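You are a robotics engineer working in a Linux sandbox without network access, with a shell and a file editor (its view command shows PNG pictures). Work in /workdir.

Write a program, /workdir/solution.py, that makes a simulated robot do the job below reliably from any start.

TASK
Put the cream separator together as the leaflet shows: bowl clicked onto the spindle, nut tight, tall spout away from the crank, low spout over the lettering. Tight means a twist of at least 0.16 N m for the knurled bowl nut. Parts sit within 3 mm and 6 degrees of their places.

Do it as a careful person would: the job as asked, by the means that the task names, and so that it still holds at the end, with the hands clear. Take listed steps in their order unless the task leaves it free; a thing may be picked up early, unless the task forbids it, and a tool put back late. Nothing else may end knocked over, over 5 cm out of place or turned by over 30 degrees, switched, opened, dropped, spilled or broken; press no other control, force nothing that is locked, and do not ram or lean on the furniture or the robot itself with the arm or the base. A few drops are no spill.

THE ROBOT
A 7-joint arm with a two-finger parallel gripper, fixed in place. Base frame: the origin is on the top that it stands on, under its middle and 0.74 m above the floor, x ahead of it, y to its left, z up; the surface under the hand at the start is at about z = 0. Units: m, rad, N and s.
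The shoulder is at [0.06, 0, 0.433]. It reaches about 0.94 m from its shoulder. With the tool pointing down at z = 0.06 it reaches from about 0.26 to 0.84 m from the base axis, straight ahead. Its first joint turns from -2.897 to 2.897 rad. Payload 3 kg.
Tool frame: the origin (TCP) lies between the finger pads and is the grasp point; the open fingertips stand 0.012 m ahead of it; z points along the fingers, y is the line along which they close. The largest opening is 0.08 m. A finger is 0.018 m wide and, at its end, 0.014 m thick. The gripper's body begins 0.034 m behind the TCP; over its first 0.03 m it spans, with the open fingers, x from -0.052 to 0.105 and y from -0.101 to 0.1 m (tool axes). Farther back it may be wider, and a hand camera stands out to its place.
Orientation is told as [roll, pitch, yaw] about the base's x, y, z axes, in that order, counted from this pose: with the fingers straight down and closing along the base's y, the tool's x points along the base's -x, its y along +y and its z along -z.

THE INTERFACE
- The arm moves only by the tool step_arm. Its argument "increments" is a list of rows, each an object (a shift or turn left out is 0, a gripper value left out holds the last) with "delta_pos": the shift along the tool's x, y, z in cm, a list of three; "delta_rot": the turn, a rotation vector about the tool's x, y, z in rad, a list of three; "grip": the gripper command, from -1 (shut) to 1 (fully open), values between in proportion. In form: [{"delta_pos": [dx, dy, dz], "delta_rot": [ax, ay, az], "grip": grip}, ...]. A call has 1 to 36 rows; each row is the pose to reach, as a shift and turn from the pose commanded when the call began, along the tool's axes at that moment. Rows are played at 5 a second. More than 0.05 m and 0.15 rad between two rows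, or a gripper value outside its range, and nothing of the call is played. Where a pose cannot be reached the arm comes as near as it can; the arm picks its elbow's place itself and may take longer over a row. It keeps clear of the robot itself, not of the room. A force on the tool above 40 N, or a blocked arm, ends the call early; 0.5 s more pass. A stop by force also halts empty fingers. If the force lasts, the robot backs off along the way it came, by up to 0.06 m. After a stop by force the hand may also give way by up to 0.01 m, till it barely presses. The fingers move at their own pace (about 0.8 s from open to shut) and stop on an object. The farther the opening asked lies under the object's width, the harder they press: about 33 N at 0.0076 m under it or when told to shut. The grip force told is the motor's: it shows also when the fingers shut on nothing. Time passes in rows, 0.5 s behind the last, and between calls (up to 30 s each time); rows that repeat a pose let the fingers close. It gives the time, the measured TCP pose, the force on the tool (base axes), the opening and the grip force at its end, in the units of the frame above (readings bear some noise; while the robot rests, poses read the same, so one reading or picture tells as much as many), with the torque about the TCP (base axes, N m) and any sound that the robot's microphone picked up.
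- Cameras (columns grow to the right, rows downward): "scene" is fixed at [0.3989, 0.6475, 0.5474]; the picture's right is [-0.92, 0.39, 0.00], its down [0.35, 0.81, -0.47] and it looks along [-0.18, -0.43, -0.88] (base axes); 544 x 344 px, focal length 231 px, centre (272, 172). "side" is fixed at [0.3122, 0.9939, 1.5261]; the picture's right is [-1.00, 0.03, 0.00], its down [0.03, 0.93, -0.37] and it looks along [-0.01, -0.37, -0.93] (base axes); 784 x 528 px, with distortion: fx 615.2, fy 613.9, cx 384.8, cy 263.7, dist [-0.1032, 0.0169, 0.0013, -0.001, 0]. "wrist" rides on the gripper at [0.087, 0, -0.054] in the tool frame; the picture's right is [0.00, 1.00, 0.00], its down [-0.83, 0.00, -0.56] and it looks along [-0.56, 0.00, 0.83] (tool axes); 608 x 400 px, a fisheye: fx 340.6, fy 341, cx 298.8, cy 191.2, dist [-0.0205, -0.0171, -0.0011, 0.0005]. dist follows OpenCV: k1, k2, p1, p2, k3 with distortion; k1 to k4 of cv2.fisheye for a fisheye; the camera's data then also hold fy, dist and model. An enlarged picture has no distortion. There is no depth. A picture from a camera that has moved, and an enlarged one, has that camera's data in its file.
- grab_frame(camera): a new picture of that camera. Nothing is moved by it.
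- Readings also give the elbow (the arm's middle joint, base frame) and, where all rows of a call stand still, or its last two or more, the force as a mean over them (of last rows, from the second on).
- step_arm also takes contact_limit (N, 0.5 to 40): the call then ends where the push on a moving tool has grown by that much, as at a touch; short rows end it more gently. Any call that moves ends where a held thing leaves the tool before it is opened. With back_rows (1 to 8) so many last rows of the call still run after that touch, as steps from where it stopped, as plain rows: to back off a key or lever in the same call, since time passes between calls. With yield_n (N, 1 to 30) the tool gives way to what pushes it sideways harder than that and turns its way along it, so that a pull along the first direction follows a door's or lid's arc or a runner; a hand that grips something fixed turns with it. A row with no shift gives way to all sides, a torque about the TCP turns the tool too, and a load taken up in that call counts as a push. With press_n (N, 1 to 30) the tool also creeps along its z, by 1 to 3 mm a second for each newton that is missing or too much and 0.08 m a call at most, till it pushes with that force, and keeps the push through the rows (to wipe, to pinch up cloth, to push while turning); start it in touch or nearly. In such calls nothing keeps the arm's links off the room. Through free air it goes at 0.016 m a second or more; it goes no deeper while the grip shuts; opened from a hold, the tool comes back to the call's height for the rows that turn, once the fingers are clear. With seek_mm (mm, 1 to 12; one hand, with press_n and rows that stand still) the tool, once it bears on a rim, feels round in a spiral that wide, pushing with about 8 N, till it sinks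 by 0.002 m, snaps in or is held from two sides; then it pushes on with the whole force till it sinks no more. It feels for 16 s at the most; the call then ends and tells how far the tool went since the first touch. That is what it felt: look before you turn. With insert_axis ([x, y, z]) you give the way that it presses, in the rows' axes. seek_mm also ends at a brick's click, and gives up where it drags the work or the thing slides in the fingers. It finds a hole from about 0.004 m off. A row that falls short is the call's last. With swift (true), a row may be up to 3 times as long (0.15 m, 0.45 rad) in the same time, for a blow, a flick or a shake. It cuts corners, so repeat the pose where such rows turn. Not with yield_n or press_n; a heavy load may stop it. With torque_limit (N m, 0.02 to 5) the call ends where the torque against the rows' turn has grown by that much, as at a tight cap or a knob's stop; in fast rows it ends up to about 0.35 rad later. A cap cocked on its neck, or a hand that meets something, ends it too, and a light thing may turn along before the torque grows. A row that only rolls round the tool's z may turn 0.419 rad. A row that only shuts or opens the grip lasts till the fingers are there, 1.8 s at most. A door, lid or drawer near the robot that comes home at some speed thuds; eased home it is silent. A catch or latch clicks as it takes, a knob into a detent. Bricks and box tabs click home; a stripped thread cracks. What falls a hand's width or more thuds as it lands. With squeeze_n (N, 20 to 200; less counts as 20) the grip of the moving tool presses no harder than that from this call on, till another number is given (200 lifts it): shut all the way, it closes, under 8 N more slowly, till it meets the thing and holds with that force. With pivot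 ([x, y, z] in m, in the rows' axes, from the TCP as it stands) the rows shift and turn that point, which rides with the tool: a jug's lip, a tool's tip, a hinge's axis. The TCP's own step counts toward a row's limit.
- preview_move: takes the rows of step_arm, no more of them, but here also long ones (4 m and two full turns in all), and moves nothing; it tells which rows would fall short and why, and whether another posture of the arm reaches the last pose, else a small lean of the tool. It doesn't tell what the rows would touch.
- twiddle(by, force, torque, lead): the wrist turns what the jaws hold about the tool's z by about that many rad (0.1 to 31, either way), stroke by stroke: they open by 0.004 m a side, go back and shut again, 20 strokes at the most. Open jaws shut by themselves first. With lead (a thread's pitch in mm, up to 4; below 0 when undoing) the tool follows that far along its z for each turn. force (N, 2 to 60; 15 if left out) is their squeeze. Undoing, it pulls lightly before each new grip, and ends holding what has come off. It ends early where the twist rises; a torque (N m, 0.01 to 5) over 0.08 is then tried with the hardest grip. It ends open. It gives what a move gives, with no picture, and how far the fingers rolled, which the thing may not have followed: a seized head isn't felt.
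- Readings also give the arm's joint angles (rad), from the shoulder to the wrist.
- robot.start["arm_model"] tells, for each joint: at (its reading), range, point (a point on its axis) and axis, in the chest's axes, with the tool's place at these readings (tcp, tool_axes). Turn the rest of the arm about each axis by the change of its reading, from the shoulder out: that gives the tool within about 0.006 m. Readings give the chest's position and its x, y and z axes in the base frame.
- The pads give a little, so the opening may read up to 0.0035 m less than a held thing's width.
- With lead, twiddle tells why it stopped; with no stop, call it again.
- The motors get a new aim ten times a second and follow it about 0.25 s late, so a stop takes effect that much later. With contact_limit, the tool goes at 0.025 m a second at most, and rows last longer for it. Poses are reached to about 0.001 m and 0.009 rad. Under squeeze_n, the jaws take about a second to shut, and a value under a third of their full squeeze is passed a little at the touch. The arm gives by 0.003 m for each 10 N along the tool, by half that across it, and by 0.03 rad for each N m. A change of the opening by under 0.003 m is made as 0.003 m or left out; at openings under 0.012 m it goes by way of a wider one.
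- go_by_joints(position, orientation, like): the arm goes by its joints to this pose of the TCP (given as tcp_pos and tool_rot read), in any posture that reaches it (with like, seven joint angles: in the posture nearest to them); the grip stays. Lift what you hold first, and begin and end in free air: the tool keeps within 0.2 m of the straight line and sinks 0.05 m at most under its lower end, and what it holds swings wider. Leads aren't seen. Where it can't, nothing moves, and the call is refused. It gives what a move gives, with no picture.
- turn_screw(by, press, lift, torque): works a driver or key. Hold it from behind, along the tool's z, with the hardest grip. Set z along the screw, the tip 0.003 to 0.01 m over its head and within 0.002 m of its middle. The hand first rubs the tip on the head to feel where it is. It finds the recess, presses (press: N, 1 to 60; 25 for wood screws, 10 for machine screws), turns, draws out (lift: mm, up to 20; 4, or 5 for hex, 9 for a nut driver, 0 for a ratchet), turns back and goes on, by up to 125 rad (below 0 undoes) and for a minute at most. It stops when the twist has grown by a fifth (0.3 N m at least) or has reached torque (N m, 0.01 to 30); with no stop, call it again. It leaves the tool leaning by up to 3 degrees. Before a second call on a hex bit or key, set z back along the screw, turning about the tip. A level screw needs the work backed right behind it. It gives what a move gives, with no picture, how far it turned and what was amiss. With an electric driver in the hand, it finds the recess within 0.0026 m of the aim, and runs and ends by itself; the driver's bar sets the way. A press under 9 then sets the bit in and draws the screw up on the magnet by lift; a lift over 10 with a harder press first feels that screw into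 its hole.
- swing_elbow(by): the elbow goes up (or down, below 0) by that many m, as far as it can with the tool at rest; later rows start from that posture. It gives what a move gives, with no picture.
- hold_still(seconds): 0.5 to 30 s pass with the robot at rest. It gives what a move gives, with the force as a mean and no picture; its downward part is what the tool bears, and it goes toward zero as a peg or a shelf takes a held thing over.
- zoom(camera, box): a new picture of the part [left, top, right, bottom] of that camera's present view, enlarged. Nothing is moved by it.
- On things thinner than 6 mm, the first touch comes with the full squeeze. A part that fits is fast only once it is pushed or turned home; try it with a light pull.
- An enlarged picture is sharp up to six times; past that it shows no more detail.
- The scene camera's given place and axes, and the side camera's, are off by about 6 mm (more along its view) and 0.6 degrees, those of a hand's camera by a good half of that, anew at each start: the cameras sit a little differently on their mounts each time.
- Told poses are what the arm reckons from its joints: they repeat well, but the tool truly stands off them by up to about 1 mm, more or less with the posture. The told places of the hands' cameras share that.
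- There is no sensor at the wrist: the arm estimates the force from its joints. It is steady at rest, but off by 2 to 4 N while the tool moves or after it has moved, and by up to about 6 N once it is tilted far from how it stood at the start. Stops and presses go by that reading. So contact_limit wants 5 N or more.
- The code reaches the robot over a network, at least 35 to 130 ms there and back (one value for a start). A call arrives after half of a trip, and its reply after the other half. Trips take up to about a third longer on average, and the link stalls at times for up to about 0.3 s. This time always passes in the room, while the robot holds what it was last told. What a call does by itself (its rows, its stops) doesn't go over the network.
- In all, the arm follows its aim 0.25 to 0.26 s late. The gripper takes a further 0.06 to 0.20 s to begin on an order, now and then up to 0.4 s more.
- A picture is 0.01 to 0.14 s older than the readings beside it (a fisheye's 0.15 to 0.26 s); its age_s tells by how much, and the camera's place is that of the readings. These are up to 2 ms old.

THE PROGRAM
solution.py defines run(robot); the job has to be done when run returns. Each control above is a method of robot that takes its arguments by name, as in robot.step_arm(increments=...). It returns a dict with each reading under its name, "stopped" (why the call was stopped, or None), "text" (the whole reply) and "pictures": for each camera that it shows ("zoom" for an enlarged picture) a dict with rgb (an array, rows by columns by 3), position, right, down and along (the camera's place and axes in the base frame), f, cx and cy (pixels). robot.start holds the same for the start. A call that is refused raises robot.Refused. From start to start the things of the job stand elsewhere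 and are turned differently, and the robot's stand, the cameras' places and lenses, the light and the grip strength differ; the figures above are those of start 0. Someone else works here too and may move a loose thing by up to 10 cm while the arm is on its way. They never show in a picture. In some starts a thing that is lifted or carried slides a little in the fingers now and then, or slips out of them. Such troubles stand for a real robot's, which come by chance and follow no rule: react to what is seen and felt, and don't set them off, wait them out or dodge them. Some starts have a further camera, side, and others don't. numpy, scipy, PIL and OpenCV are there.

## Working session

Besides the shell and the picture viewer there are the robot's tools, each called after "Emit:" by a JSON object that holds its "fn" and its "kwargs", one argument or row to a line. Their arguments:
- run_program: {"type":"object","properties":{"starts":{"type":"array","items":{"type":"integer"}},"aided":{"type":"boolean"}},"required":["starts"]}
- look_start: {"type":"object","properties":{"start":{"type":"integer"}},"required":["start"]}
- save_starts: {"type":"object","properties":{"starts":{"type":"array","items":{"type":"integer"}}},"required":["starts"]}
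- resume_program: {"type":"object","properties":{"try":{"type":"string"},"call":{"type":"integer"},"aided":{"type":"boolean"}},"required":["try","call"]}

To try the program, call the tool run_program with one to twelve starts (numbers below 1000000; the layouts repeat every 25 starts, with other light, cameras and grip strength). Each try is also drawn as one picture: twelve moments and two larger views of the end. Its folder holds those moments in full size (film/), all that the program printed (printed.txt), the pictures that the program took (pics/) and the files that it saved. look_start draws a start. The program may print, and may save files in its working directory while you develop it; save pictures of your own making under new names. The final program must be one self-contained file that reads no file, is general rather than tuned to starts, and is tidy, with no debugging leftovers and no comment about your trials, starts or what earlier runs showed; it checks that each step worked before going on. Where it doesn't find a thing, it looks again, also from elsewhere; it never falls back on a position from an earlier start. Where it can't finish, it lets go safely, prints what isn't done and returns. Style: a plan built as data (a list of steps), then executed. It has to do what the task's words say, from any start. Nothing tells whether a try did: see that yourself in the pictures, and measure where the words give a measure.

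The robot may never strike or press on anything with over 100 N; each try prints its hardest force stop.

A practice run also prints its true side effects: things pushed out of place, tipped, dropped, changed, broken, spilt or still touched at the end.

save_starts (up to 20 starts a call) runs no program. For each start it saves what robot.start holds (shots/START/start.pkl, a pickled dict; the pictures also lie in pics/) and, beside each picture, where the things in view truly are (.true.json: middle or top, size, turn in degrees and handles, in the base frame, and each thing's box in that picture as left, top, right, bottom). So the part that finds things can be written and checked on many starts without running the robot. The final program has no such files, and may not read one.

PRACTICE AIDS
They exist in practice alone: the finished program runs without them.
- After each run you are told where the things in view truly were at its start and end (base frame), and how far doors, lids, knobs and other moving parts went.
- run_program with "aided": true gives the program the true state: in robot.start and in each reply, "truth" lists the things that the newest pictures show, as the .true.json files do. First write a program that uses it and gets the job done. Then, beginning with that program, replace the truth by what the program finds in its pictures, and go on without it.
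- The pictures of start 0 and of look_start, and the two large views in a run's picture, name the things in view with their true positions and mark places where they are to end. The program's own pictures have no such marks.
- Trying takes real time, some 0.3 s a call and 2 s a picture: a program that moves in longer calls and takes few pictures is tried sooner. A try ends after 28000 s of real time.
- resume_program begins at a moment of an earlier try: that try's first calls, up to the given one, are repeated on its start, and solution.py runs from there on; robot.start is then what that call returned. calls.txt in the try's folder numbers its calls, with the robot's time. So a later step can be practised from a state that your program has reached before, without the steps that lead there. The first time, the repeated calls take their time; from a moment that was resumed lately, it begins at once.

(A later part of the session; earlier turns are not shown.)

```bash
cd /workdir; cat src/i_grasp.py
```

```text
# ---------------------------------------------------------------- choosing how to hold

COLUMN = np.r_[0, 0.008, 0.018, np.arange(0.03, 0.36, 0.03)]
STEEPEST = math.radians(62)


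def squared_up(thing):
    """A round thing's pose spun so that its x axis lies the way it leans."""
    if not thing.shape.round:
        return thing
    axis = thing.pose.axis
    return thing.at(Pose(thing.pose.p, turn(UP * bearing(axis)) @ turn([0, thing.pose.tilt, 0])))


@dataclass
class Hold:
    """The tool's pose in a part's axes, the gaps to go in with, to close on and to
    leave with, and a cost for being less than ideal."""
    shape: Shape
    grip: Grip
    pose: Pose
    opening: float
    width: float
    release: float
    cost: float


@lru_cache
def holds(shape):
    found, spins = [], [upright([0, 0, 0], yaw) for yaw in circle(24)]
    for rank, grip in enumerate(GRIPS[shape]):
        leans = [math.radians(lean) for lean in np.arange(-grip.lean, grip.lean + 1, 15) if abs(lean) >= grip.least]
        sides = (1, -1) if grip.out or grip.flare else (0,)
        for lean, height, depth, side in itertools.product(leans, grip.heights, grip.depths, sides):
            R = turn([-side * math.radians(grip.flare), 0, 0]) @ turn([0, lean, 0]) @ TOOL_DOWN
            pose = Pose(([0, side * grip.out, height] - depth * R[:, 2]) * MM, R)
            if shape.round and room(Thing(hand((grip.width + 4) * MM), pose), [Thing(shape, Pose())]) < MM / 2:
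                continue
            for tight, play in enumerate(grip.plays):
                gaps = np.minimum(grip.width + 2 * np.array([play, 0, grip.slack]), 80) * MM
                cost = 3 * angle_between(R[:, 2], -UP) + 2 * (rank + tight) + 0.3 * (grip.depths.index(depth) + grip.heights.index(height))
                found += [Hold(shape, grip, spin @ pose, *gaps, cost) for spin in spins]
    return found


def downward(pose, hold, steepest=STEEPEST):
    """Whether the fingers point down well enough when they so hold a part at that pose."""
    return -pose.R[2] @ hold.pose.axis > math.cos(steepest)


def hover(part, hold):
    """The tool's pose straight above that hold, with the fingers clear of the part."""
    tool = part.pose @ hold.pose
    return tool.shifted(UP * (part.cloud[:, 2].max() + 0.045 - tool.p[2]))


def between(first, last, step):
    return np.linspace(first, last, 2 + int(abs(last - first).max() / step))


def waypoints(postures, step=0.3):
    """Few postures along the given ones, the first left out and none farther than a step from the one before."""
    fine = [joints for first, last in zip(postures, postures[1:]) for joints in between(first, last, 0.1)[1:]]
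    kept = [postures[0]]
    for joints, following in zip(fine, fine[1:] + [np.inf]):
        if abs(following - kept[-1]).max() > step:
            kept.append(joints)
    return kept[1:]


def crowding(clearance):
    return (max(0, 0.014 - clearance) / 0.004) ** 2 if clearance > 1.5 * MM else np.inf


def cheapest(options, cost_of, good):
    """The least (cost, result) among the options, each a (least possible cost, ...) tuple."""
    best = np.inf, None
    for least, *option in sorted(options, key=lambda option: option[0]):
        if least >= best[0]:
            break
        cost, result = cost_of(*option, best[0] - least)
        if least + cost < best[0]:
            best = least + cost, result
        if best[0] < least + good:
            break
    return best


@dataclass
class Berth:
    """The poses in which a part may be set down, how far above them it may be let go,
    and the steepest that the fingers may then stand."""
    poses: list
    slide: float = 0.0
    steepest: float = STEEPEST


class Planner:
    """Finds tool poses that the arm can reach and that keep the hand clear."""

    def __init__(self, kinematics, scene):
        self.kinematics, self.scene = kinematics, scene
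        self.tried = []                      # tool poses that have been tried on the present part
        self.hemmed_in = []                  # a part from which others are being cleared away

    def awkwardness(self, tool):
        """A quick guess at how much the wrist is strained."""
        outward = heading(self.kinematics.azimuth(tool.p))
        level = swing(tool.axis, -UP) @ tool.R @ TOOL_DOWN
        roll = abs(wrap(bearing(level[:, 0]) - bearing(outward) - math.pi / 4))
        return 0.1 * roll + 3 * max(0, roll - 2.2) + 1.5 * angle_between(tool.axis, -UP) ** 2

    def forearm_room(self, joints, *without):
        return room(self.kinematics.forearm(joints), self.scene.things(self.scene.pedestal, *without), ample=0.05)

    def strain(self, tool, part):
        """The cost of the arm's posture, there and a little above."""
        postures = [self.kinematics.solve(tool)]
        while postures[-1] is not None and len(postures) < 3:
            postures.append(self.kinematics.solve(tool.shifted(UP * 0.05 * len(postures)), postures[-1]))
        if postures[-1] is None:
            return np.inf
        joints, clearance = postures[0], self.forearm_room(postures[0], part)
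        if clearance < 0.02:
            return np.inf
        margin = np.minimum(joints - self.kinematics.low, self.kinematics.high - joints)[[4, 5, 6]].min()
        return 8 * max(0, 0.4 - margin) + 2 * abs(joints[2]) + 10 * max(map(self.kinematics.cramp, postures)) + 100 * (0.05 - clearance)

    def load_room(self, joints, load):
        """How far the load, given in tool axes, is from everything at that posture."""
        pose = self.kinematics.forward(joints)[0]
        return min(min(self.scene.height(swept.sketch), room(swept, self.scene.things()))
                   for swept in (thing.at(pose @ thing.pose) for thing in load))

    def is_clear(self, first, last, load, by_joints):
        """Whether arm and load keep clear of everything between two postures."""
        scene = self.scene
        for k, joints in enumerate(between(first, last, 0.1)):
            arm = (self.forearm_room(joints, scene.mast if k < 2 else None) if by_joints
                   else room(Thing(WRIST, self.kinematics.forward(joints)[0]), scene.things(scene.pedestal)))
            if arm < 0.018 or self.load_room(joints, load) < 0.018:
                return False
        return True

    def step_up(self, pose, joints, load, free):
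        """The tool's pose and the posture a little higher: straight up or, if `free` and that
        has no room or makes the arm writhe, leaning outward and to the side with most room."""
        def reached(pose):
            higher = self.kinematics.solve(pose, joints)
            if higher is not None and abs(higher[2]) < max(0.35, abs(joints[2]) + 0.05) and self.forearm_room(higher) > 0.01 and (
                    abs(higher - joints).max() < 0.3 or self.is_clear(joints, higher, load, True)):
                return pose, higher

        pose, tangent = pose.shifted(UP * 0.025), heading(self.kinematics.azimuth(pose.p) + math.pi / 2)
        straight = reached(pose)
        if pose.p[2] > 0.68 or not free or straight and self.load_room(straight[1], load) > MM:
            return straight if pose.p[2] <= 0.68 else None
        options = filter(None, (reached(pose.turned(tangent * lean, pose.p).shifted(0.012 * heading(angle)))
                                for lean in (0, 0.07, 0.14) for angle in circle(6)))
        rooms = [(self.load_room(option[1], load), option) for option in options]
        return max((pair for pair in rooms if pair[0] > 0.004), key=lambda pair: pair[0], default=(0, straight))[1]

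    def route(self, start, joints, goal, load, by_joints):
        """The postures up from the start and from the goal, as far as the lowest clear way between them."""
        last = self.kinematics.solve(goal)
        if last is None or self.forearm_room(last) < 0.01:
            return None
        columns, tops = ([joints], [last]), {0: start, 1: goal}
        while not self.is_clear(columns[0][-1], columns[1][-1], load, by_joints):
            for side in sorted(tops, key=lambda side: tops[side].p[2]):
                if higher := self.step_up(tops.pop(side), columns[side][-1], load, by_joints):
                    tops[side] = higher[0]
                    columns[side].append(higher[1])
                    break
            else:
                return None
        return columns

    def may_descend(self, top, joints, bottom):
        """Whether the forearm, from this posture at the top, stays clear on the way to the bottom."""
        for share in np.linspace(0, 1, 5):
            joints = self.kinematics.solve(bottom.shifted((top.p - bottom.p) * (1 - share)), joints)
            if joints is None or self.forearm_room(joints) < 0.014:
                return False
        return True

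    def in_sight(self, part, hold):
        """Whether the hand's camera sees the part while the hand hovers to take it so."""
        points, eye = thinned(part.cloud, 20), hover(part, hold)(EYE)
        hidden = [other.hides(points, eye) for other in self.scene.things(part) if norm(other.middle - eye) < other.shape.radius + 0.15]
        return np.any(hidden, 0).mean() < 0.4

    def pick_cost(self, part, hold, limit=np.inf):
        tool = part.pose @ hold.pose
        gripper = Thing(hand(hold.opening), tool)
        if self.scene.height(gripper.sketch) < MM or room(gripper, [part], COLUMN[:7]) < MM:
            return np.inf
        cost = crowding(room(gripper, self.scene.things(part), COLUMN)) + 5 * sum(apart(tool, old) < 0.04 for old in self.tried)
        return cost + self.strain(tool, part) + 3 * (not self.in_sight(part, hold)) if cost < limit else np.inf

    def place(self, part, hold, berth):
        """The cost of the best way to set a part so held in the berth, and the part's pose at release."""
        others, needed = self.scene.things(part), (hold.release - hold.width) / 2

        def cost_of(pose, limit):
            rise = 0.0
            while True:
                gripper = Thing(hand(hold.release), (pose @ hold.pose).shifted(UP * rise))
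                clearance = min(room(gripper, others, COLUMN[:8]), self.scene.height(gripper.sketch) + MM)
                if clearance > needed or rise >= berth.slide:
                    break
                rise = min(berth.slide, rise + needed - clearance + MM)
            if clearance < MM:
                return np.inf, None
            cost = crowding(clearance + 0.004) + 20 * rise
            return cost + (self.strain(gripper.pose, part) if cost < limit else 0), pose.shifted(UP * rise)

        return cheapest([(self.awkwardness(pose @ hold.pose), pose) for pose in berth.poses
                         if downward(pose, hold, berth.steepest)], cost_of, 0.3 + 20 * berth.slide)

    def grasp(self, part, berth):
        """The best hold for taking the part to the berth, or None."""
        def cost_of(hold, limit):
            cost = self.pick_cost(part, hold, limit)
            return cost + (self.place(part, hold, berth)[0] if cost < limit else 0), hold

        options = [(hold.cost + self.awkwardness(part.pose @ hold.pose), hold) for hold in holds(part.shape)
                   if downward(part.pose, hold) and any(downward(pose, hold, berth.steepest) for pose in berth.poses[:1])]
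        return cheapest(options, cost_of, 1.0 + 20 * berth.slide)[1]

    def way_out(self, part, gripper):
        """The sideways shift, if any is needed, after which the part comes up from under its neighbours."""
        others, rises = self.scene.things(part), np.arange(0.004, 0.2, 0.006)
        enough = min(2 * MM, room(part, others) - MM)

        def cost_of(shift, limit):
            stations = [UP * 0.002 + shift * k for k in (0.33, 0.67, 1)]
            clearance = min(room(part.shifted(shift), others, rises), room(gripper.shifted(shift), others, COLUMN),
                            *(room(thing.shifted(by), others) + MM for by in stations for thing in (part, gripper)))
            return max(0, 0.005 - clearance), shift

        if room(part, others, rises) > enough:
            return np.zeros(3)
        shifts = [length * heading(angle) for length in (0, 0.01, 0.02, 0.03, 0.045) for angle in circle(12 if length else 1)]
        return cheapest([(0.02 * norm(shift), shift) for shift in shifts], cost_of, 1e-6)[1]

    def free_spots(self, part):
        """A few places with room round them, each wholly on the mat or wholly off it."""
        scene = self.scene
        spots = scene.spots(scene.mat.pose([0, 0.06, 0]), 0.36, 0.18, 0.02)
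        spots = spots[abs(scene.mat.pose.inverse(spots)[:, 1] - MAT.bounds[1][1]) > part.shape.radius]
        brink = np.maximum(0, -0.04 - scene.mat.pose.inverse(spots)[:, 1])
        others = np.concatenate([thinned(thing.cloud, 400) for thing in scene.things(part)])
        free = np.array([norm((others - spot)[:, :2]).min() for spot in spots])
        worth = np.minimum(free, 0.13) - 0.3 * (abs(norm(spots) - 0.5) + brink) - 0.05 * norm(spots - part.middle) + spots[:, 2]
        for other in self.hemmed_in:
            worth -= np.maximum(0, 0.25 - norm(spots - other.middle))
        best = []
        for spot in spots[np.argsort(-worth)]:
            if len(best) < 4 and all(norm(spot - other) > 0.06 for other in best):
                best.append(spot)
        return best

    def berths(self, part, seat=None):
        """Where to take the part, best first: to its seat, to stand free, or to lie where it is easier to take."""
        def clear(tilt, spot):
            poses = [resting(part.shape, tilt, yaw).shifted(spot) for yaw in self.kinematics.azimuth(spot) + circle(12)]
            return [pose for pose in poses if room(part.at(pose), self.scene.things(part), COLUMN[:7]) > 0.01]

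        if seat:
            yield seat
        spots, onward = self.free_spots(part), seat
        for tilt in () if part.shape is STOPPER else (0, 0.6) if part.shape in SQUAT else (0,):
            onward = Berth([pose for spot in spots[:2] for pose in clear(tilt, spot)], 0.008)
            yield onward
        if part.pose.tilt > 1 or part.shape is STOPPER:
            for spot in spots:
                poses = clear(max(part.shape.rests[:2]), spot)[::2]
                yield Berth([pose for pose in poses if not onward or self.grasp(part.at(pose), onward)], 0.008)

    def within_reach(self, part, limit=np.inf):
        return any(self.pick_cost(part, hold) < limit for hold in holds(part.shape) if downward(part.pose, hold))

    def any_grasp(self, part, seat):
        if self.within_reach(part):
            return next(filter(None, (self.grasp(part, berth) for berth in self.berths(part, seat))), None)

    def in_the_way(self, part, seat):
        """The neighbours of a part that can't be taken, those first whose going would free it."""
        def rank(other):
            self.scene.loose.remove(other)
            freed = self.any_grasp(part, seat)
            self.scene.loose.append(other)
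            return not freed, other.distance(part.cloud).min()

        return sorted([other for other in self.scene.loose if other.shape in GRIPS and other.shape is not part.shape
                       and other.distance(part.cloud).min() < 0.12], key=rank)

    def pusher(self, part, push):
        """The tool's pose from which the shut fingers can make that push, or None."""
        scene, way, others = self.scene, unit(push), self.scene.things(part)
        for lift, lean, yaw in itertools.product((0.002, 0.012), (0, -0.2, 0.2), circle(4)):
            R = turn(way * lean) @ turn(UP * (bearing(way) + yaw)) @ TOOL_DOWN
            tips = Thing(Shape(*hand(0).solids[:2]), Pose(R=R)).sketch
            level = part.cloud[:, 2].min() + lift
            met = part.cloud[part.cloud[:, 2] > level + 0.003]
            if not len(met):
                break
            behind = met[met @ way < (met @ way).min() + 0.003].mean(0) - way * ((tips @ way).max() + 0.008)
            start = Thing(hand(0), Pose([*behind[:2], level - tips[:, 2].min()], R))
            track = [start.shifted((push + 0.008 * way) * share) for share in np.linspace(0, 1, 5)]
            if (all(scene.height(at.sketch) > MM and room(at, others, COLUMN) > 3 * MM for at in track)
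                    and all(self.strain(at.pose, part) < 4 for at in track[::4])):
                return start.pose
        return None

    def shove(self, part):
        """The tool's first and last pose for a push after which the part could be taken, or None."""
        others = self.scene.things(part)
        enough = min(0, room(part, others)) - 4 * MM

        def cost_of(push, limit):
            stations = [part.shifted(push * share) for share in np.linspace(0.1, 1, 10)]
            start = all(room(at, others) > enough and self.scene.height(at.sketch) > -4 * MM
                        for at in stations) and self.pusher(part, push)
            self.scene.loose.remove(part)
            freed = start and self.within_reach(stations[-1], 5)
            self.scene.loose.append(part)
            return (0, (start, start.shifted(push + 0.008 * unit(push)))) if freed else (np.inf, None)

        pushes = [length * heading(bearing(part.pose.axis) + angle) for length in (0.03, 0.05, 0.075, 0.1, 0.13) for angle in circle(36)]
        return cheapest([(norm(push) + 0.05 * abs(np.cross(unit(push), part.pose.axis)[2]), push) for push in pushes], cost_of, 1)[1]
```

```bash
cd /workdir; cat src/b_shapes.py; cat dev/hooks.py mk.sh
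```

```text
# ---------------------------------------------------------------- solids

class Lathe:
    """A turned solid, from a closed (radius, height) profile in mm that runs
    outward along the underside and back along the top. A third entry marks a
    corner that is too faint to look for."""

    def __init__(self, profile, pose=Pose()):
        self.faint = [len(corner) > 2 or corner[0] == 0 for corner in profile]
        self.corners = np.array([corner[:2] for corner in profile]) * MM
        self.sides = [(a, b) for a, b in zip(self.corners, np.roll(self.corners, -1, 0)) if a[0] + b[0] > 0]
        self.pose = pose

    @staticmethod
    def ring(radius, height, count):
        angles = (np.arange(count) + 0.5) * math.tau / count
        spokes = np.c_[np.cos(angles), np.sin(angles), np.zeros(count)]
        return radius * spokes + height * UP, np.cross(UP, spokes)

    def edges(self, eye):
        """Points and tangents on the creases, and on the outline as seen from eye."""
        eye = self.pose.inverse(eye)
        lines = [self.ring(r, z, int(330 * math.sqrt(r))) for (r, z), faint in zip(self.corners, self.faint) if not faint]
        for a, b in self.sides:
            dr, dz = b - a
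            graze = (dz * a[0] + dr * (eye[2] - a[1])) / (dz * norm(eye[:2]) + 1e-9) if dz > 2 * MM else 1
            if abs(graze) < 0.97:
                count = max(2, int(norm(b - a) / (3 * MM)))
                along = a + np.outer((np.arange(count) + 0.5) / count, b - a)
                for side in (-1, 1):
                    plane = np.array([heading(bearing(eye) + side * math.acos(graze)), UP])
                    lines.append((along @ plane, np.tile(unit(b - a) @ plane, (count, 1))))
        if not lines:
            return np.zeros((0, 3)), np.zeros((0, 3))
        points, tangents = map(np.concatenate, zip(*lines))
        return self.pose(points), tangents @ self.pose.R.T

    def surface(self, spacing):
        rings = [self.ring(r, z, 1 + int(math.tau * r / spacing))[0]
                 for a, b in self.sides for r, z in np.linspace(a, b, 1 + int(norm(b - a) / spacing), endpoint=False)]
        return self.pose(np.concatenate(rings))

    def hides(self, points, eye):
        back = self.pose.inverse
        p = back(points)
        d = unit(back(eye) - p)
        (r0, z0), (r1, z1) = (np.array(ends).T[:, :, None] for ends in zip(*self.sides))
        flat = abs(z1 - z0) < 1e-5
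        t = (z0 - p[:, 2]) / (d[:, 2] + 1e-12)
        r = np.hypot(p[:, 0] + t * d[:, 0], p[:, 1] + t * d[:, 1])
        hit = flat & (t > MM / 2) & ((r - r0) * (r - r1) < 0)
        slope = (r1 - r0) / np.where(flat, 1, z1 - z0)
        wall = r0 + slope * (p[:, 2] - z0)
        a = (d[:, :2] ** 2).sum(1) - (slope * d[:, 2]) ** 2 + 1e-12
        b = (p[:, :2] * d[:, :2]).sum(1) - wall * slope * d[:, 2]
        root = b * b - a * ((p[:, :2] ** 2).sum(1) - wall ** 2)
        for side in (-1, 1):
            t = (side * np.sqrt(np.maximum(root, 0)) - b) / a
            z = p[:, 2] + t * d[:, 2]
            hit |= ~flat & (root > 1e-12) & (t > MM / 2) & ((z - z0) * (z - z1) < 0)
        return hit.any(0)

    def distance(self, points):
        """How far the points are from the solid; below zero inside it."""
        p = self.pose.inverse(points)
        q = np.stack([norm(p[..., :2]), p[..., 2]], -1)
        gap, inside = np.inf, False
        for a, b in self.sides:
            along = np.clip((q - a) @ (b - a) / ((b - a) @ (b - a)), 0, 1)
            gap = np.minimum(gap, norm(q - a - along[..., None] * (b - a)))
            if a[1] != b[1]:
                wall = a[0] + (q[..., 1] - a[1]) * (b[0] - a[0]) / (b[1] - a[1])
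                inside ^= ((a[1] > q[..., 1]) != (b[1] > q[..., 1])) & (q[..., 0] < wall)
        return np.where(inside, -gap, gap)


class Block:
    """A box, from its x, y and z ranges in mm."""

    def __init__(self, x, y, z, pose=Pose()):
        low, high = np.sort([x, y, z], axis=1).T * MM
        self.half = (high - low) / 2
        self.pose = pose @ Pose((low + high) / 2)

    def lattice(self, spacing):
        axes = [np.linspace(-h, h, 2 + int(2 * h / spacing)) for h in self.half]
        points = np.stack(np.meshgrid(*axes), -1).reshape(-1, 3)
        return points, abs(points) > self.half - 1e-9

    def edges(self, eye):
        points, outer = self.lattice(max(3 * MM, self.half.max() / 20))
        on_edge = outer.sum(1) == 2
        return self.pose(points[on_edge]), ~outer[on_edge] @ self.pose.R.T

    def surface(self, spacing):
        points, outer = self.lattice(spacing)
        return self.pose(points[outer.any(1)])

    def hides(self, points, eye):
        back = self.pose.inverse
        p = back(points)
        d = unit(back(eye) - p) + 1e-12
        core = np.maximum(self.half - 0.1 * MM, 0)
        t = np.sort([(-core - p) / d, (core - p) / d], axis=0)
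        return t[1].min(1) > np.maximum(t[0].max(1), 0)

    def distance(self, points):
        q = abs(self.pose.inverse(points)) - self.half
        return norm(np.maximum(q, 0)) + np.minimum(np.maximum(np.maximum(q[..., 0], q[..., 1]), q[..., 2]), 0)


class Drilled(Block):
    """A box with a hole down its middle."""

    def distance(self, points):
        return np.maximum(super().distance(points), 6 * MM - norm(self.pose.inverse(points)[..., :2]))


class Shape:
    """A rigid thing made of solids, with its origin under the middle of its foot. `colours`
    maps heights (mm) to the colour below them; `rests` are the tilts (degrees) it can lie at."""

    def __init__(self, *solids, colours=None, rests=(0,)):
        self.solids, self.colours, self.rests = solids, colours or {}, np.radians(rests)
        self.round = len(solids) == 1 and isinstance(solids[0], Lathe)

    @cached_property
    def cloud(self):
        points = np.concatenate([solid.surface(5 * MM if self.radius < 0.12 else 9 * MM) for solid in self.solids])
        return points[self.distance(points) < MM / 2]

    @cached_property
    def sketch(self):
        """Fewer points than the cloud, but with all corners."""
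        return np.concatenate([solid.surface(12 * MM) for solid in self.solids])

    @cached_property
    def bounds(self):
        return self.sketch.min(0), self.sketch.max(0)

    @cached_property
    def middle(self):
        return UP * sum(self.bounds) / 2

    @cached_property
    def radius(self):
        return norm(self.sketch - self.middle).max()

    def hides(self, points, eye):
        return np.any([solid.hides(points, eye) for solid in self.solids], axis=0)

    def distance(self, points):
        return np.min([solid.distance(points) for solid in self.solids], axis=0)

    def edges(self, eye, most):
        points, tangents = map(np.concatenate, zip(*(solid.edges(eye) for solid in self.solids)))
        points, tangents = thinned(points, most), thinned(tangents, most)
        seen = ~self.hides(points, eye)
        return points[seen], tangents[seen]

    def patches(self, eye):
        """For each colour, points of the surface that face the eye."""
        points = thinned(self.cloud, 300)
        points = points[(self.distance(points + 2 * MM * unit(eye - points)) > MM) & ~self.hides(points, eye)]
        zone = np.searchsorted(list(self.colours), points[:, 2] / MM)
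        return [(points[zone == k], colour) for k, colour in enumerate(self.colours.values())]


@dataclass(eq=False)
class Thing:
    """A shape at a place; score is the share of its edges that the pictures showed."""
    shape: Shape
    pose: Pose
    score: float = 0.0

    @cached_property
    def middle(self):
        return self.pose(self.shape.middle)

    @cached_property
    def cloud(self):
        return self.pose(self.shape.cloud)

    @property
    def sketch(self):
        return self.pose(self.shape.sketch)

    def distance(self, points):
        return self.shape.distance(self.pose.inverse(points))

    def hides(self, points, eye):
        back = self.pose.inverse
        return self.shape.hides(back(points), back(eye))

    def at(self, pose):
        return Thing(self.shape, pose, self.score)

    def shifted(self, by):
        return self.at(self.pose.shifted(by))


def along_x(x, z, droop=0.0):
    """Lays a solid's axis along x, from the point (x, 0, z) in mm."""
    return Pose(np.array([x, 0, z]) * MM, turn([0, math.pi / 2 + droop, 0]))


def rod(radius, length, pose):
    return Lathe([(0, 0), (radius, 0, FAINT), (radius, length), (0, length)], pose)


def tube(height):
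    return Lathe([(0, 0), (8.5, 0, FAINT), (6.85, 58.3), (0, 58.3)], along_x(49, height, 0.133))


def cone(radius, shoulder, height, colour):
    return Shape(Lathe([(radius - 2, 0, FAINT), (radius, 0), (radius, 1.8), (13, shoulder), (13, height),
                        (8.3, height), (8.3, shoulder - 1, FAINT)]), colours={26: colour}, rests=(0, 125, 180))


FAINT = "faint"

# Colours as (log red/green, log blue/green).
STEEL, BRASS, COPPER, RED = (0.0, -0.04), (0.22, -0.8), (0.55, -0.5), (0.8, 0.0)
CREAM, YELLOW, BROWN, WOOD = (0.05, -0.12), (0.14, -0.57), (0.16, -0.1), (0.3, -0.4)

BOWL = Shape(Lathe([(0, 24), (5.3, 24, FAINT), (5.3, 1, FAINT), (6.4, 0), (38, 0), (38, 14), (34.4, 14), (34.4, 6, FAINT),
                    (7.9, 6), (7.9, 109.6, FAINT), (5.8, 113.4), (5.8, 123, FAINT), (5, 126), (0, 126)]),
             colours={127: STEEL}, rests=(0, 106))
DISTRIBUTOR = cone(27, 13.7, 24, COPPER)
DISC = cone(29, 16.3, 24, STEEL)
TOP_DISC = cone(29, 16.3, 25, BRASS)
HOOD = Shape(Lathe([(31, 0), (34, 0), (34, 78.5), (16, 97.6), (16, 107.8), (8.2, 107.8), (8.2, 95, FAINT), (31, 77, FAINT)]),
             colours={108: STEEL}, rests=(0, 90))
NUT = Shape(Lathe([(6, 0), (15.8, 0), (15.8, 15), (6, 15)]), colours={16: BRASS}, rests=(0, 90))
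TALL_SPOUT = Shape(Lathe([(41, 0), (45, 0), (45, 5, FAINT), (49.9, 5), (49.9, 87), (45.9, 87), (45.9, 70, FAINT), (32.9, 70),
                          (32.9, 67), (41, 67, FAINT)]), tube(75.7), colours={88: STEEL})
LOW_SPOUT = Shape(Lathe([(20.9, 0, FAINT), (45, 0), (45, 5, FAINT), (49.9, 5), (49.9, 41), (45.9, 41), (45.9, 10, FAINT), (20.9, 10)]),
                  tube(20), colours={42: YELLOW})
CHAMBER = Shape(Lathe([(4, 0, FAINT), (45, 0), (45, 7, FAINT), (49.9, 7), (49.9, 10), (29, 10, FAINT), (29, 39.2), (25.5, 39.2),
                       (25.5, 10, FAINT), (4, 10)]), colours={40: STEEL})
FLOAT = Shape(Lathe([(0, 0), (16, 0, FAINT), (22, 3), (22, 8), (6, 11), (6, 25), (0, 25)]), colours={26: COPPER}, rests=(0, 133))
TANK = Shape(Lathe([(4.9, 0, FAINT), (24.5, 0, FAINT), (24.5, 9, FAINT), (33, 9, FAINT), (60, 27.8), (64.5, 64.2), (65, 68),
                    (62, 68), (57.3, 30, FAINT), (33, 12, FAINT), (11, 12, FAINT), (11, 26), (4.9, 26)]), colours={69: CREAM})
STOPPER = Shape(Lathe([(0, 0), (3, 0), (4.5, 2.1, FAINT), (4.9, 60.3, FAINT), (7.7, 60.3), (10.9, 64.2, FAINT), (10.9, 76.3),
                       (7, 80), (0, 80)]), colours={60: BRASS, 81: BROWN}, rests=(86, 0))
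HOUSING = Shape(Lathe([(0, 12), (47, 12, FAINT), (35, 26, FAINT), (35, 72, FAINT), (51, 86.5), (51, 125), (46, 125), (46, 92, FAINT),
                       (13, 92, FAINT), (13, 96.3), (5, 96.3, FAINT), (5, 118.5, FAINT), (3.3, 120), (0, 120)]),
                Block((-70, 70), (-65, 65), (0, 11)),
                Lathe([(0, 0), (27, 0, FAINT), (27, 34), (18, 42, FAINT), (0, 42)], along_x(30, 62)),
                Block((73, 80), (-7, 7), (20, 68)),
                rod(9, 48, along_x(80, 25)), colours={126: RED})
MAT = Shape(Block((-440, 440), (-200, 130), (-10, 0)))
LEANING = Pose(UP * 0.009, turn([math.radians(59.4), 0, 0]))
LEAFLET = Shape(Block((-210, 210), (0, 297), (-5, 0), LEANING),
                *(Block((x, x), (7, 266), (0.5, 0.5), LEANING) for x in (-202.5, -122, -40.5, 40.5, 122, 202.5)),
                *(Block((-202, 202), (y, y), (0.5, 0.5), LEANING) for y in (6.7, 93, 180, 266)))
HOLDER = Shape(Drilled((-20, 20), (-20, 20), (0, 20)), Lathe([(5.2, 1, FAINT), (6, 1, FAINT), (6, 20, FAINT), (5.2, 20)]),
               colours={21: WOOD})

# The robot: its stand and mast; the forearm, from the wrist along z; the room that the wrist may take up
# in any posture, in tool axes; and the faces of the open pads that the hand's camera sees.
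PEDESTAL = Shape(Block((-200, 150), (-140, 220), (55, 105)), rod(100, 300, Pose([0.05, 0, 0.1])))
MAST = Shape(rod(32, 900, Pose([-0.16, 0.18, 0.1])))
FOREARM = Shape(rod(52, 194, Pose([0, -0.062, 0], turn([-math.pi / 2, 0, 0]))), Block((-52, 52), (55, 132), (0, 190)),
                rod(62, 280, Pose(UP * 0.12)))
WRIST = Shape(rod(192, 115, Pose(UP * -0.265)))
PADS = Shape(*(Block((8.75, 8.75), (s * 40, s * 49.7), (-5.4, 9.8)) for s in (-1, 1)),
             *(Block((-8.75, 8.75), (s * 40, s * 48.5), (-5.4, -5.4)) for s in (-1, 1)))
EYE = np.array([0.087, 0, -0.054])       # the hand's camera in tool axes


@lru_cache(maxsize=64)
def hand(gap):
    """The gripper in tool axes: two pads, two shanks, body, cameras and wrist."""
    g = gap / MM / 2
    return Shape(*(Block((-9, 9), (s * g, s * (g + 14.5)), (-6, 12)) for s in (-1, 1)),
                 *(Block((-10.5, 10.5), (s * (g + 8), s * (g + 21)), (-15, -6)) for s in (-1, 1)),
                 *(Block((-10.5, 10.5), (s * (g + 11), s * (g + 26)), (-34, -15)) for s in (-1, 1)),
                 Block((-22, 22), (-101, 101), (-60, -34)), Block((-29, 29), (-101, 101), (-110, -60)),
                 Block((-52, -29), (-17, 17), (-82, -44)),
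                 Block((-14, 14), (-14, 14), (-14, 14), Pose([0.094, 0, -0.065], turn([0, -0.6, 0]))),
                 Block((29, 85), (-6, 6), (-96, -68)), Block((-44, 44), (-88, 103), (-148, -110)),
                 Block((-45, 45), (-45, 45), (-295, -148)))


# ======== development hooks (never part of the final file)
import pickle, time, os, traceback
np.set_printoptions(precision=3, suppress=True, linewidth=200)
NAME = {v: k for k, v in list(globals().items()) if isinstance(v, Shape)}
TRUE = {'copper distributor':DISTRIBUTOR,'skimming disc':DISC,'brass top disc':TOP_DISC,'bowl hood':HOOD,'tall milk spout':TALL_SPOUT,'low cream spout':LOW_SPOUT,'float chamber':CHAMBER,'copper float':FLOAT,'milk tank':TANK,'tank stopper':STOPPER,'bowl bottom':BOWL}
LOG = dict(calls=0, views=[], truth=None, t0=time.time(), job=None)
def f1(v): return '[' + ' '.join(f'{x:.1f}' for x in v) + ']'
def desc(t):
    if t is None: return 'None'
    F = LOG['job'].scene.mat.pose if LOG['job'].scene else Pose()
    s = f"{NAME.get(t.shape)} {f1(F.inverse(t.pose.p)*1000)} tilt {math.degrees(t.pose.tilt):.1f} yaw {math.degrees(wrap(t.pose.yaw-F.yaw)):.0f} s{t.score:.2f}"
    c = t.pose(t.shape.middle + [0.029 if t.shape in (TALL_SPOUT, LOW_SPOUT) else 0, 0, 0])
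    xs = [x for x in LOG['truth'] or [] if TRUE.get(x['name']) is t.shape]
    if xs:
        x = min(xs, key=lambda x: norm(c - x['centre'])); s += f" err {f1((c - x['centre'])*1000)} true tilt {x['tilt']}"
    return s
class Proxy:
    def __init__(s, robot): s.r = robot; s.start = robot.start; s.Refused = robot.Refused
    def __getattr__(s, name):
        def call(**kw):
            LOG['calls'] += 1
            r = getattr(s.r, name)(**kw)
            if r.get('truth') is not None: LOG['truth'] = r['truth']
            if name not in ('zoom', 'grab_frame', 'preview_move', 'hold_still'):
                now = tool_pose(r); cmd = LOG.get('cmd')
                if name == 'step_arm' and cmd and not r['stopped']:
                    row = kw['increments'][-1]; cmd = cmd @ Pose(np.array(row.get('delta_pos', [0,0,0]))/100, turn(row.get('delta_rot', [0,0,0])))
                elif name == 'go_by_joints': cmd = tool_pose(dict(tcp_pos=kw['position'], tool_rot=kw['orientation']))
                else: cmd = now
                LOG['cmd'] = cmd; E = f"e{f1((now.p-cmd.p)*1000)}r{norm(turn_of(now.R@cmd.R.T))*1000:.0f}"
                F = LOG['job'].scene.mat.pose if LOG['job'] and LOG['job'].scene else Pose()
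                opt = {k: v for k, v in kw.items() if k not in ('increments', 'position', 'orientation', 'like')}
                extra = [l for l in r['text'].split('\n') if l.split(':')[0] not in ('mean force','mean moment','clock','tcp_pos','tool_rot','force','moment','finger_gap','finger_force','joint angles','elbow','chest position','chest axes','stops so far',"joints allow a turn about the tool's z of")]
                if not LOG.get('quiet'): print(f"    #{LOG['calls']} {name[:4]}{len(kw.get('increments', ''))} {opt or ''} t{r['clock']} p{f1(F.inverse(r['tcp_pos'])*1000)} {E} j{'%.2f,%.2f'%(r['joint angles'][2],r['joint angles'][4])} F{f1(r['force'])} g{r['finger_gap']*1000:.1f}/{r['finger_force']:.0f} {' '.join(extra).replace('the force on the tool changed by as much as was asked','touch').split('; the commanded pose')[0]}")
            return r
        return call
_vi = View.__init__
def _init(self, picture, corr, grip):
    _vi(self, picture, corr, grip); LOG['last'] = self; self.rgb = picture['rgb']; self.call = LOG['calls']
    small = {k: v for k, v in picture.items() if k != 'rgb'}
    LOG['views'].append(dict(call=LOG['calls'], pic=small, corr=(corr.p, corr.R), tool=(grip.pose.p, grip.pose.R), gap=LOG['job'].arm.gap, truth=LOG['truth'])); self.rec = LOG['views'][-1]
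View.__init__ = _init
def draw(v, t, others=()):
    im = (255*(v.rgb[..., ::-1]/255.)**0.8).astype(np.uint8).copy(); P, T = v.outline(t, others)
    if len(P):
        for u, s in zip(v.pixels(P), v.agreement(P, v.normals(P, T), 0.35*MM)): cv2.circle(im, (int(u[0]*8), int(u[1]*8)), 9, (0,255,0) if s > 0.5 else (255,0,255), -1, cv2.LINE_AA, 3)
    cv2.putText(im, f"{v.call} {NAME.get(t.shape)} {t.score:.2f}", (4, 20), 0, 0.7, (0,255,255), 2)
    cv2.imwrite(f"o{v.call:03d}_{NAME.get(t.shape)}.jpg", im)
pk = lambda t: t and (NAME[t.shape], t.pose.p, t.pose.R, t.score)
up = lambda t: t and Thing(globals()[t[0]], Pose(t[1], t[2]), t[3])
_fit = fit
def fit(thing, views, doubt, others=()):
    t = _fit(thing, views, doubt, others); who = traceback.extract_stack(limit=2)[0].name
    if who not in ('search', 'take_stock', '<genexpr>', 'calibrate', '<lambda>', 'matched', 'best_spin'):
        print(f"  {who}@{views[-1].call}: {desc(t)} moved {f1((t.middle-thing.middle)*1000)}"); draw(views[-1], t, others)
        views[-1].rec.setdefault('fits', []).append(dict(who=who, prior=pk(thing), result=pk(t), doubt=doubt, others=[pk(o) for o in others]))
    return t
def traced(cls, name, show):
    old = getattr(cls, name)
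    def new(self, *a, **k):
        t0 = time.time(); r = old(self, *a, **k); print(f"  {name} ({time.time()-t0:.1f}s): {show(self, r, *a)}"); return r
    setattr(cls, name, new)
traced(Job, 'find_housing', lambda j, r: f"{j.scene.mat.pose.p} {j.scene.mat.pose.yaw:.3f} corr {f1(j.arm.correction.p*1000)} {f1(turn_of(j.arm.correction.R)*1000)}")
traced(Job, 'survey', lambda j, r, *a: '\n     ' + '\n     '.join(desc(t) for t in j.scene.fixtures[2:] + j.scene.loose))
traced(Job, 'look_round', lambda j, r, *a: ' | '.join(desc(t) for t in j.scene.loose if norm((t.middle-a[0])[:2]) < 0.16))
def hdesc(part, h): return f"{NAME[h.shape]} grip {GRIPS[h.shape].index(h.grip)} z{h.pose.p[2]*1000:.0f} open {h.opening*1000:.0f} lean {math.degrees(angle_between(h.pose.axis, -UP)):.0f} tool tilt {math.degrees(angle_between((part.pose@h.pose).axis, -UP)):.0f}" if h else 'None'
traced(Planner, 'any_grasp', lambda p, r, part, *a: hdesc(part, r))
traced(Planner, 'shove', lambda p, r, part: r and f"from {f1(p.scene.mat.pose.inverse(r[0].p)*1000)} to {f1(p.scene.mat.pose.inverse(r[1].p)*1000)}")
traced(Job, 'park', lambda j, r, *a: desc(j.scene.loose[-1]))
_bs = best_spin
def best_spin(thing, views, others=()):
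    t = _bs(thing, views, others)
    if traceback.extract_stack(limit=2)[0].name != 'search': print(f"  spin@{views[-1].call}: {desc(t)} was {math.degrees(wrap(t.pose.yaw-thing.pose.yaw)):.0f} off"); draw(views[-1], t, others)
    return t
_af = Job.account_for
def _account(self, step, **k):
    n = len(self.scene.stack); seat = self.seat(step); _af(self, step, **k)
    if len(self.scene.stack) > n:
        t = self.scene.stack[-1]; print("  seat", desc(t), "off", f1(seat.inverse(t.pose.p) * 1000)); draw(LOG['last'], t, self.scene.stack[:-1])
Job.account_for = _account
def state(j):
    s = j.scene
    return dict(calls=LOG['calls'], corr=(j.arm.correction.p, j.arm.correction.R), fixtures=[pk(t) for t in s.fixtures], stack=[pk(t) for t in s.stack], loose=[pk(t) for t in s.loose], mat=pk(s.mat), start=LOG['start'])
STATES = {}
_ji = Job.__init__
def _jinit(self, robot): LOG['job'] = self; _ji(self, robot)
Job.__init__ = _jinit
_fp = Job.fit_part
def _fit_part(self, step):
    k = PLAN.index(step); STATES[k] = state(self); LOG['fails'] = 0
    print(f"== {k} {step.name} after call {LOG['calls']} real {time.time()-LOG['t0']:.0f}s")
    if k == 0 and 'after_survey' in globals(): after_survey(self)
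    if k >= STOP: raise SystemExit
    return _fp(self, step)
Job.fit_part = _fit_part
_run = run
def run(robot):
    robot = Proxy(robot); LOG['truth'] = robot.start.get('truth')
    try:
        if RESUME:
            S = pickle.load(open(f'/workdir/runs/{RESUME[0]}/states.pkl', 'rb'))[RESUME[1]]; now = robot.start
            robot.start = LOG['start'] = S['start']; job = Job(robot); LOG['calls'] = S['calls']
            job.arm.reading = now; job.arm.aim = job.arm.pose; job.arm.correction = Pose(*S['corr'])
            job.scene = s = Scene(up(S['mat'])); job.planner = Planner(job.kinematics, s)
            s.fixtures, s.stack, s.loose = ([up(t) for t in S[k]] for k in ('fixtures', 'stack', 'loose'))
            if len(s.fixtures) == 2: s.fixtures.insert(1, Thing(MAST, Pose()))
            s.pedestal, s.mast = s.fixtures[:2]
            if 'hack' in globals(): hack(job)
            for step in PLAN[RESUME[1]:]: job.fit_part(step)
        else:
            LOG['start'] = {k: v for k, v in robot.start.items() if k != 'truth'}; _run(robot)
    except SystemExit: pass
    except Exception: print(traceback.format_exc()[-900:])
    finally:
        pickle.dump(STATES, open('states.pkl', 'wb')); pickle.dump(LOG['views'], open('views.pkl', 'wb'))
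        print('-' * 1 + ' ' * 2000 + f"done real {time.time()-LOG['t0']:.0f}s")
#!/bin/bash
# mk.sh STOP [RUN STEP] : dev build; prints the call number to resume at
cd /workdir; (cat src/*.py dev/hooks.py; echo "STOP=$1"; if [ -n "$2" ]; then echo "RESUME=('$2',$3)"; else echo "RESUME=None"; fi; [ -n "$HACK" ] && cat $HACK) > solution.py
python3 -c "import ast;ast.parse(open('solution.py').read())"
[ -n "$2" ] && grep "^== $3 " runs/$2/printed.txt; true
```

```bash
cd /workdir; cat dev/step.sh dev/brief.sh; for r in 024_start3 024_start9 024_start14 024_start17; do echo "#### $r"; dev/step.sh $r 11 1 170 | grep -v go_b | tail -16; done
```

```text
#!/bin/bash
# step.sh RUN K [N] : first N lines of step K
awk -v k="$2" '/^== /{on=($2==k)} on' /workdir/runs/$1/printed.txt | sed 's/ e\[[^]]*\]r[0-9]*//; s/ true tilt/ tt/' | head -${3:-40} | cut -c1-${4:-175}
#!/bin/bash
# brief.sh RUN... : troubles, force stops and odd things per run
for r in "$@"; do echo "#### $r"; awk '/^== /{step=$0; next} /^[a-z][a-z0-9 ]*: /||/Trouble|Error|Refused/||/exceed|blocked|heard|fell short|left the/{ if(step!=""){print step; step=""} print substr($0,1,230)}' runs/$r/printed.txt | uniq -c | sed 's/^ *1 //'; done
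#### 024_start3
== 11 tall spout after call 317 real 2073s
#### 024_start9
== 11 tall spout after call 445 real 2117s
#### 024_start14
== 11 tall spout after call 273 real 1662s
#### 024_start17
== 11 tall spout after call 338 real 2035s
```

```bash
cd /workdir; ls runs/025_start17 runs/025_start17/pics | head -40
```

```text
runs/025_start17:
calls.txt
film
film.png
o342_TALL_SPOUT.jpg
o347_TALL_SPOUT.jpg
o356_TALL_SPOUT.jpg
o364_TALL_SPOUT.jpg
pics
printed.txt
solution.py
states.pkl
views.pkl

runs/025_start17/pics:
382_zoom.json
382_zoom.png
386_zoom.json
386_zoom.png
391_zoom.json
391_zoom.png
400_zoom.json
400_zoom.png
409_zoom.json
409_zoom.png
```

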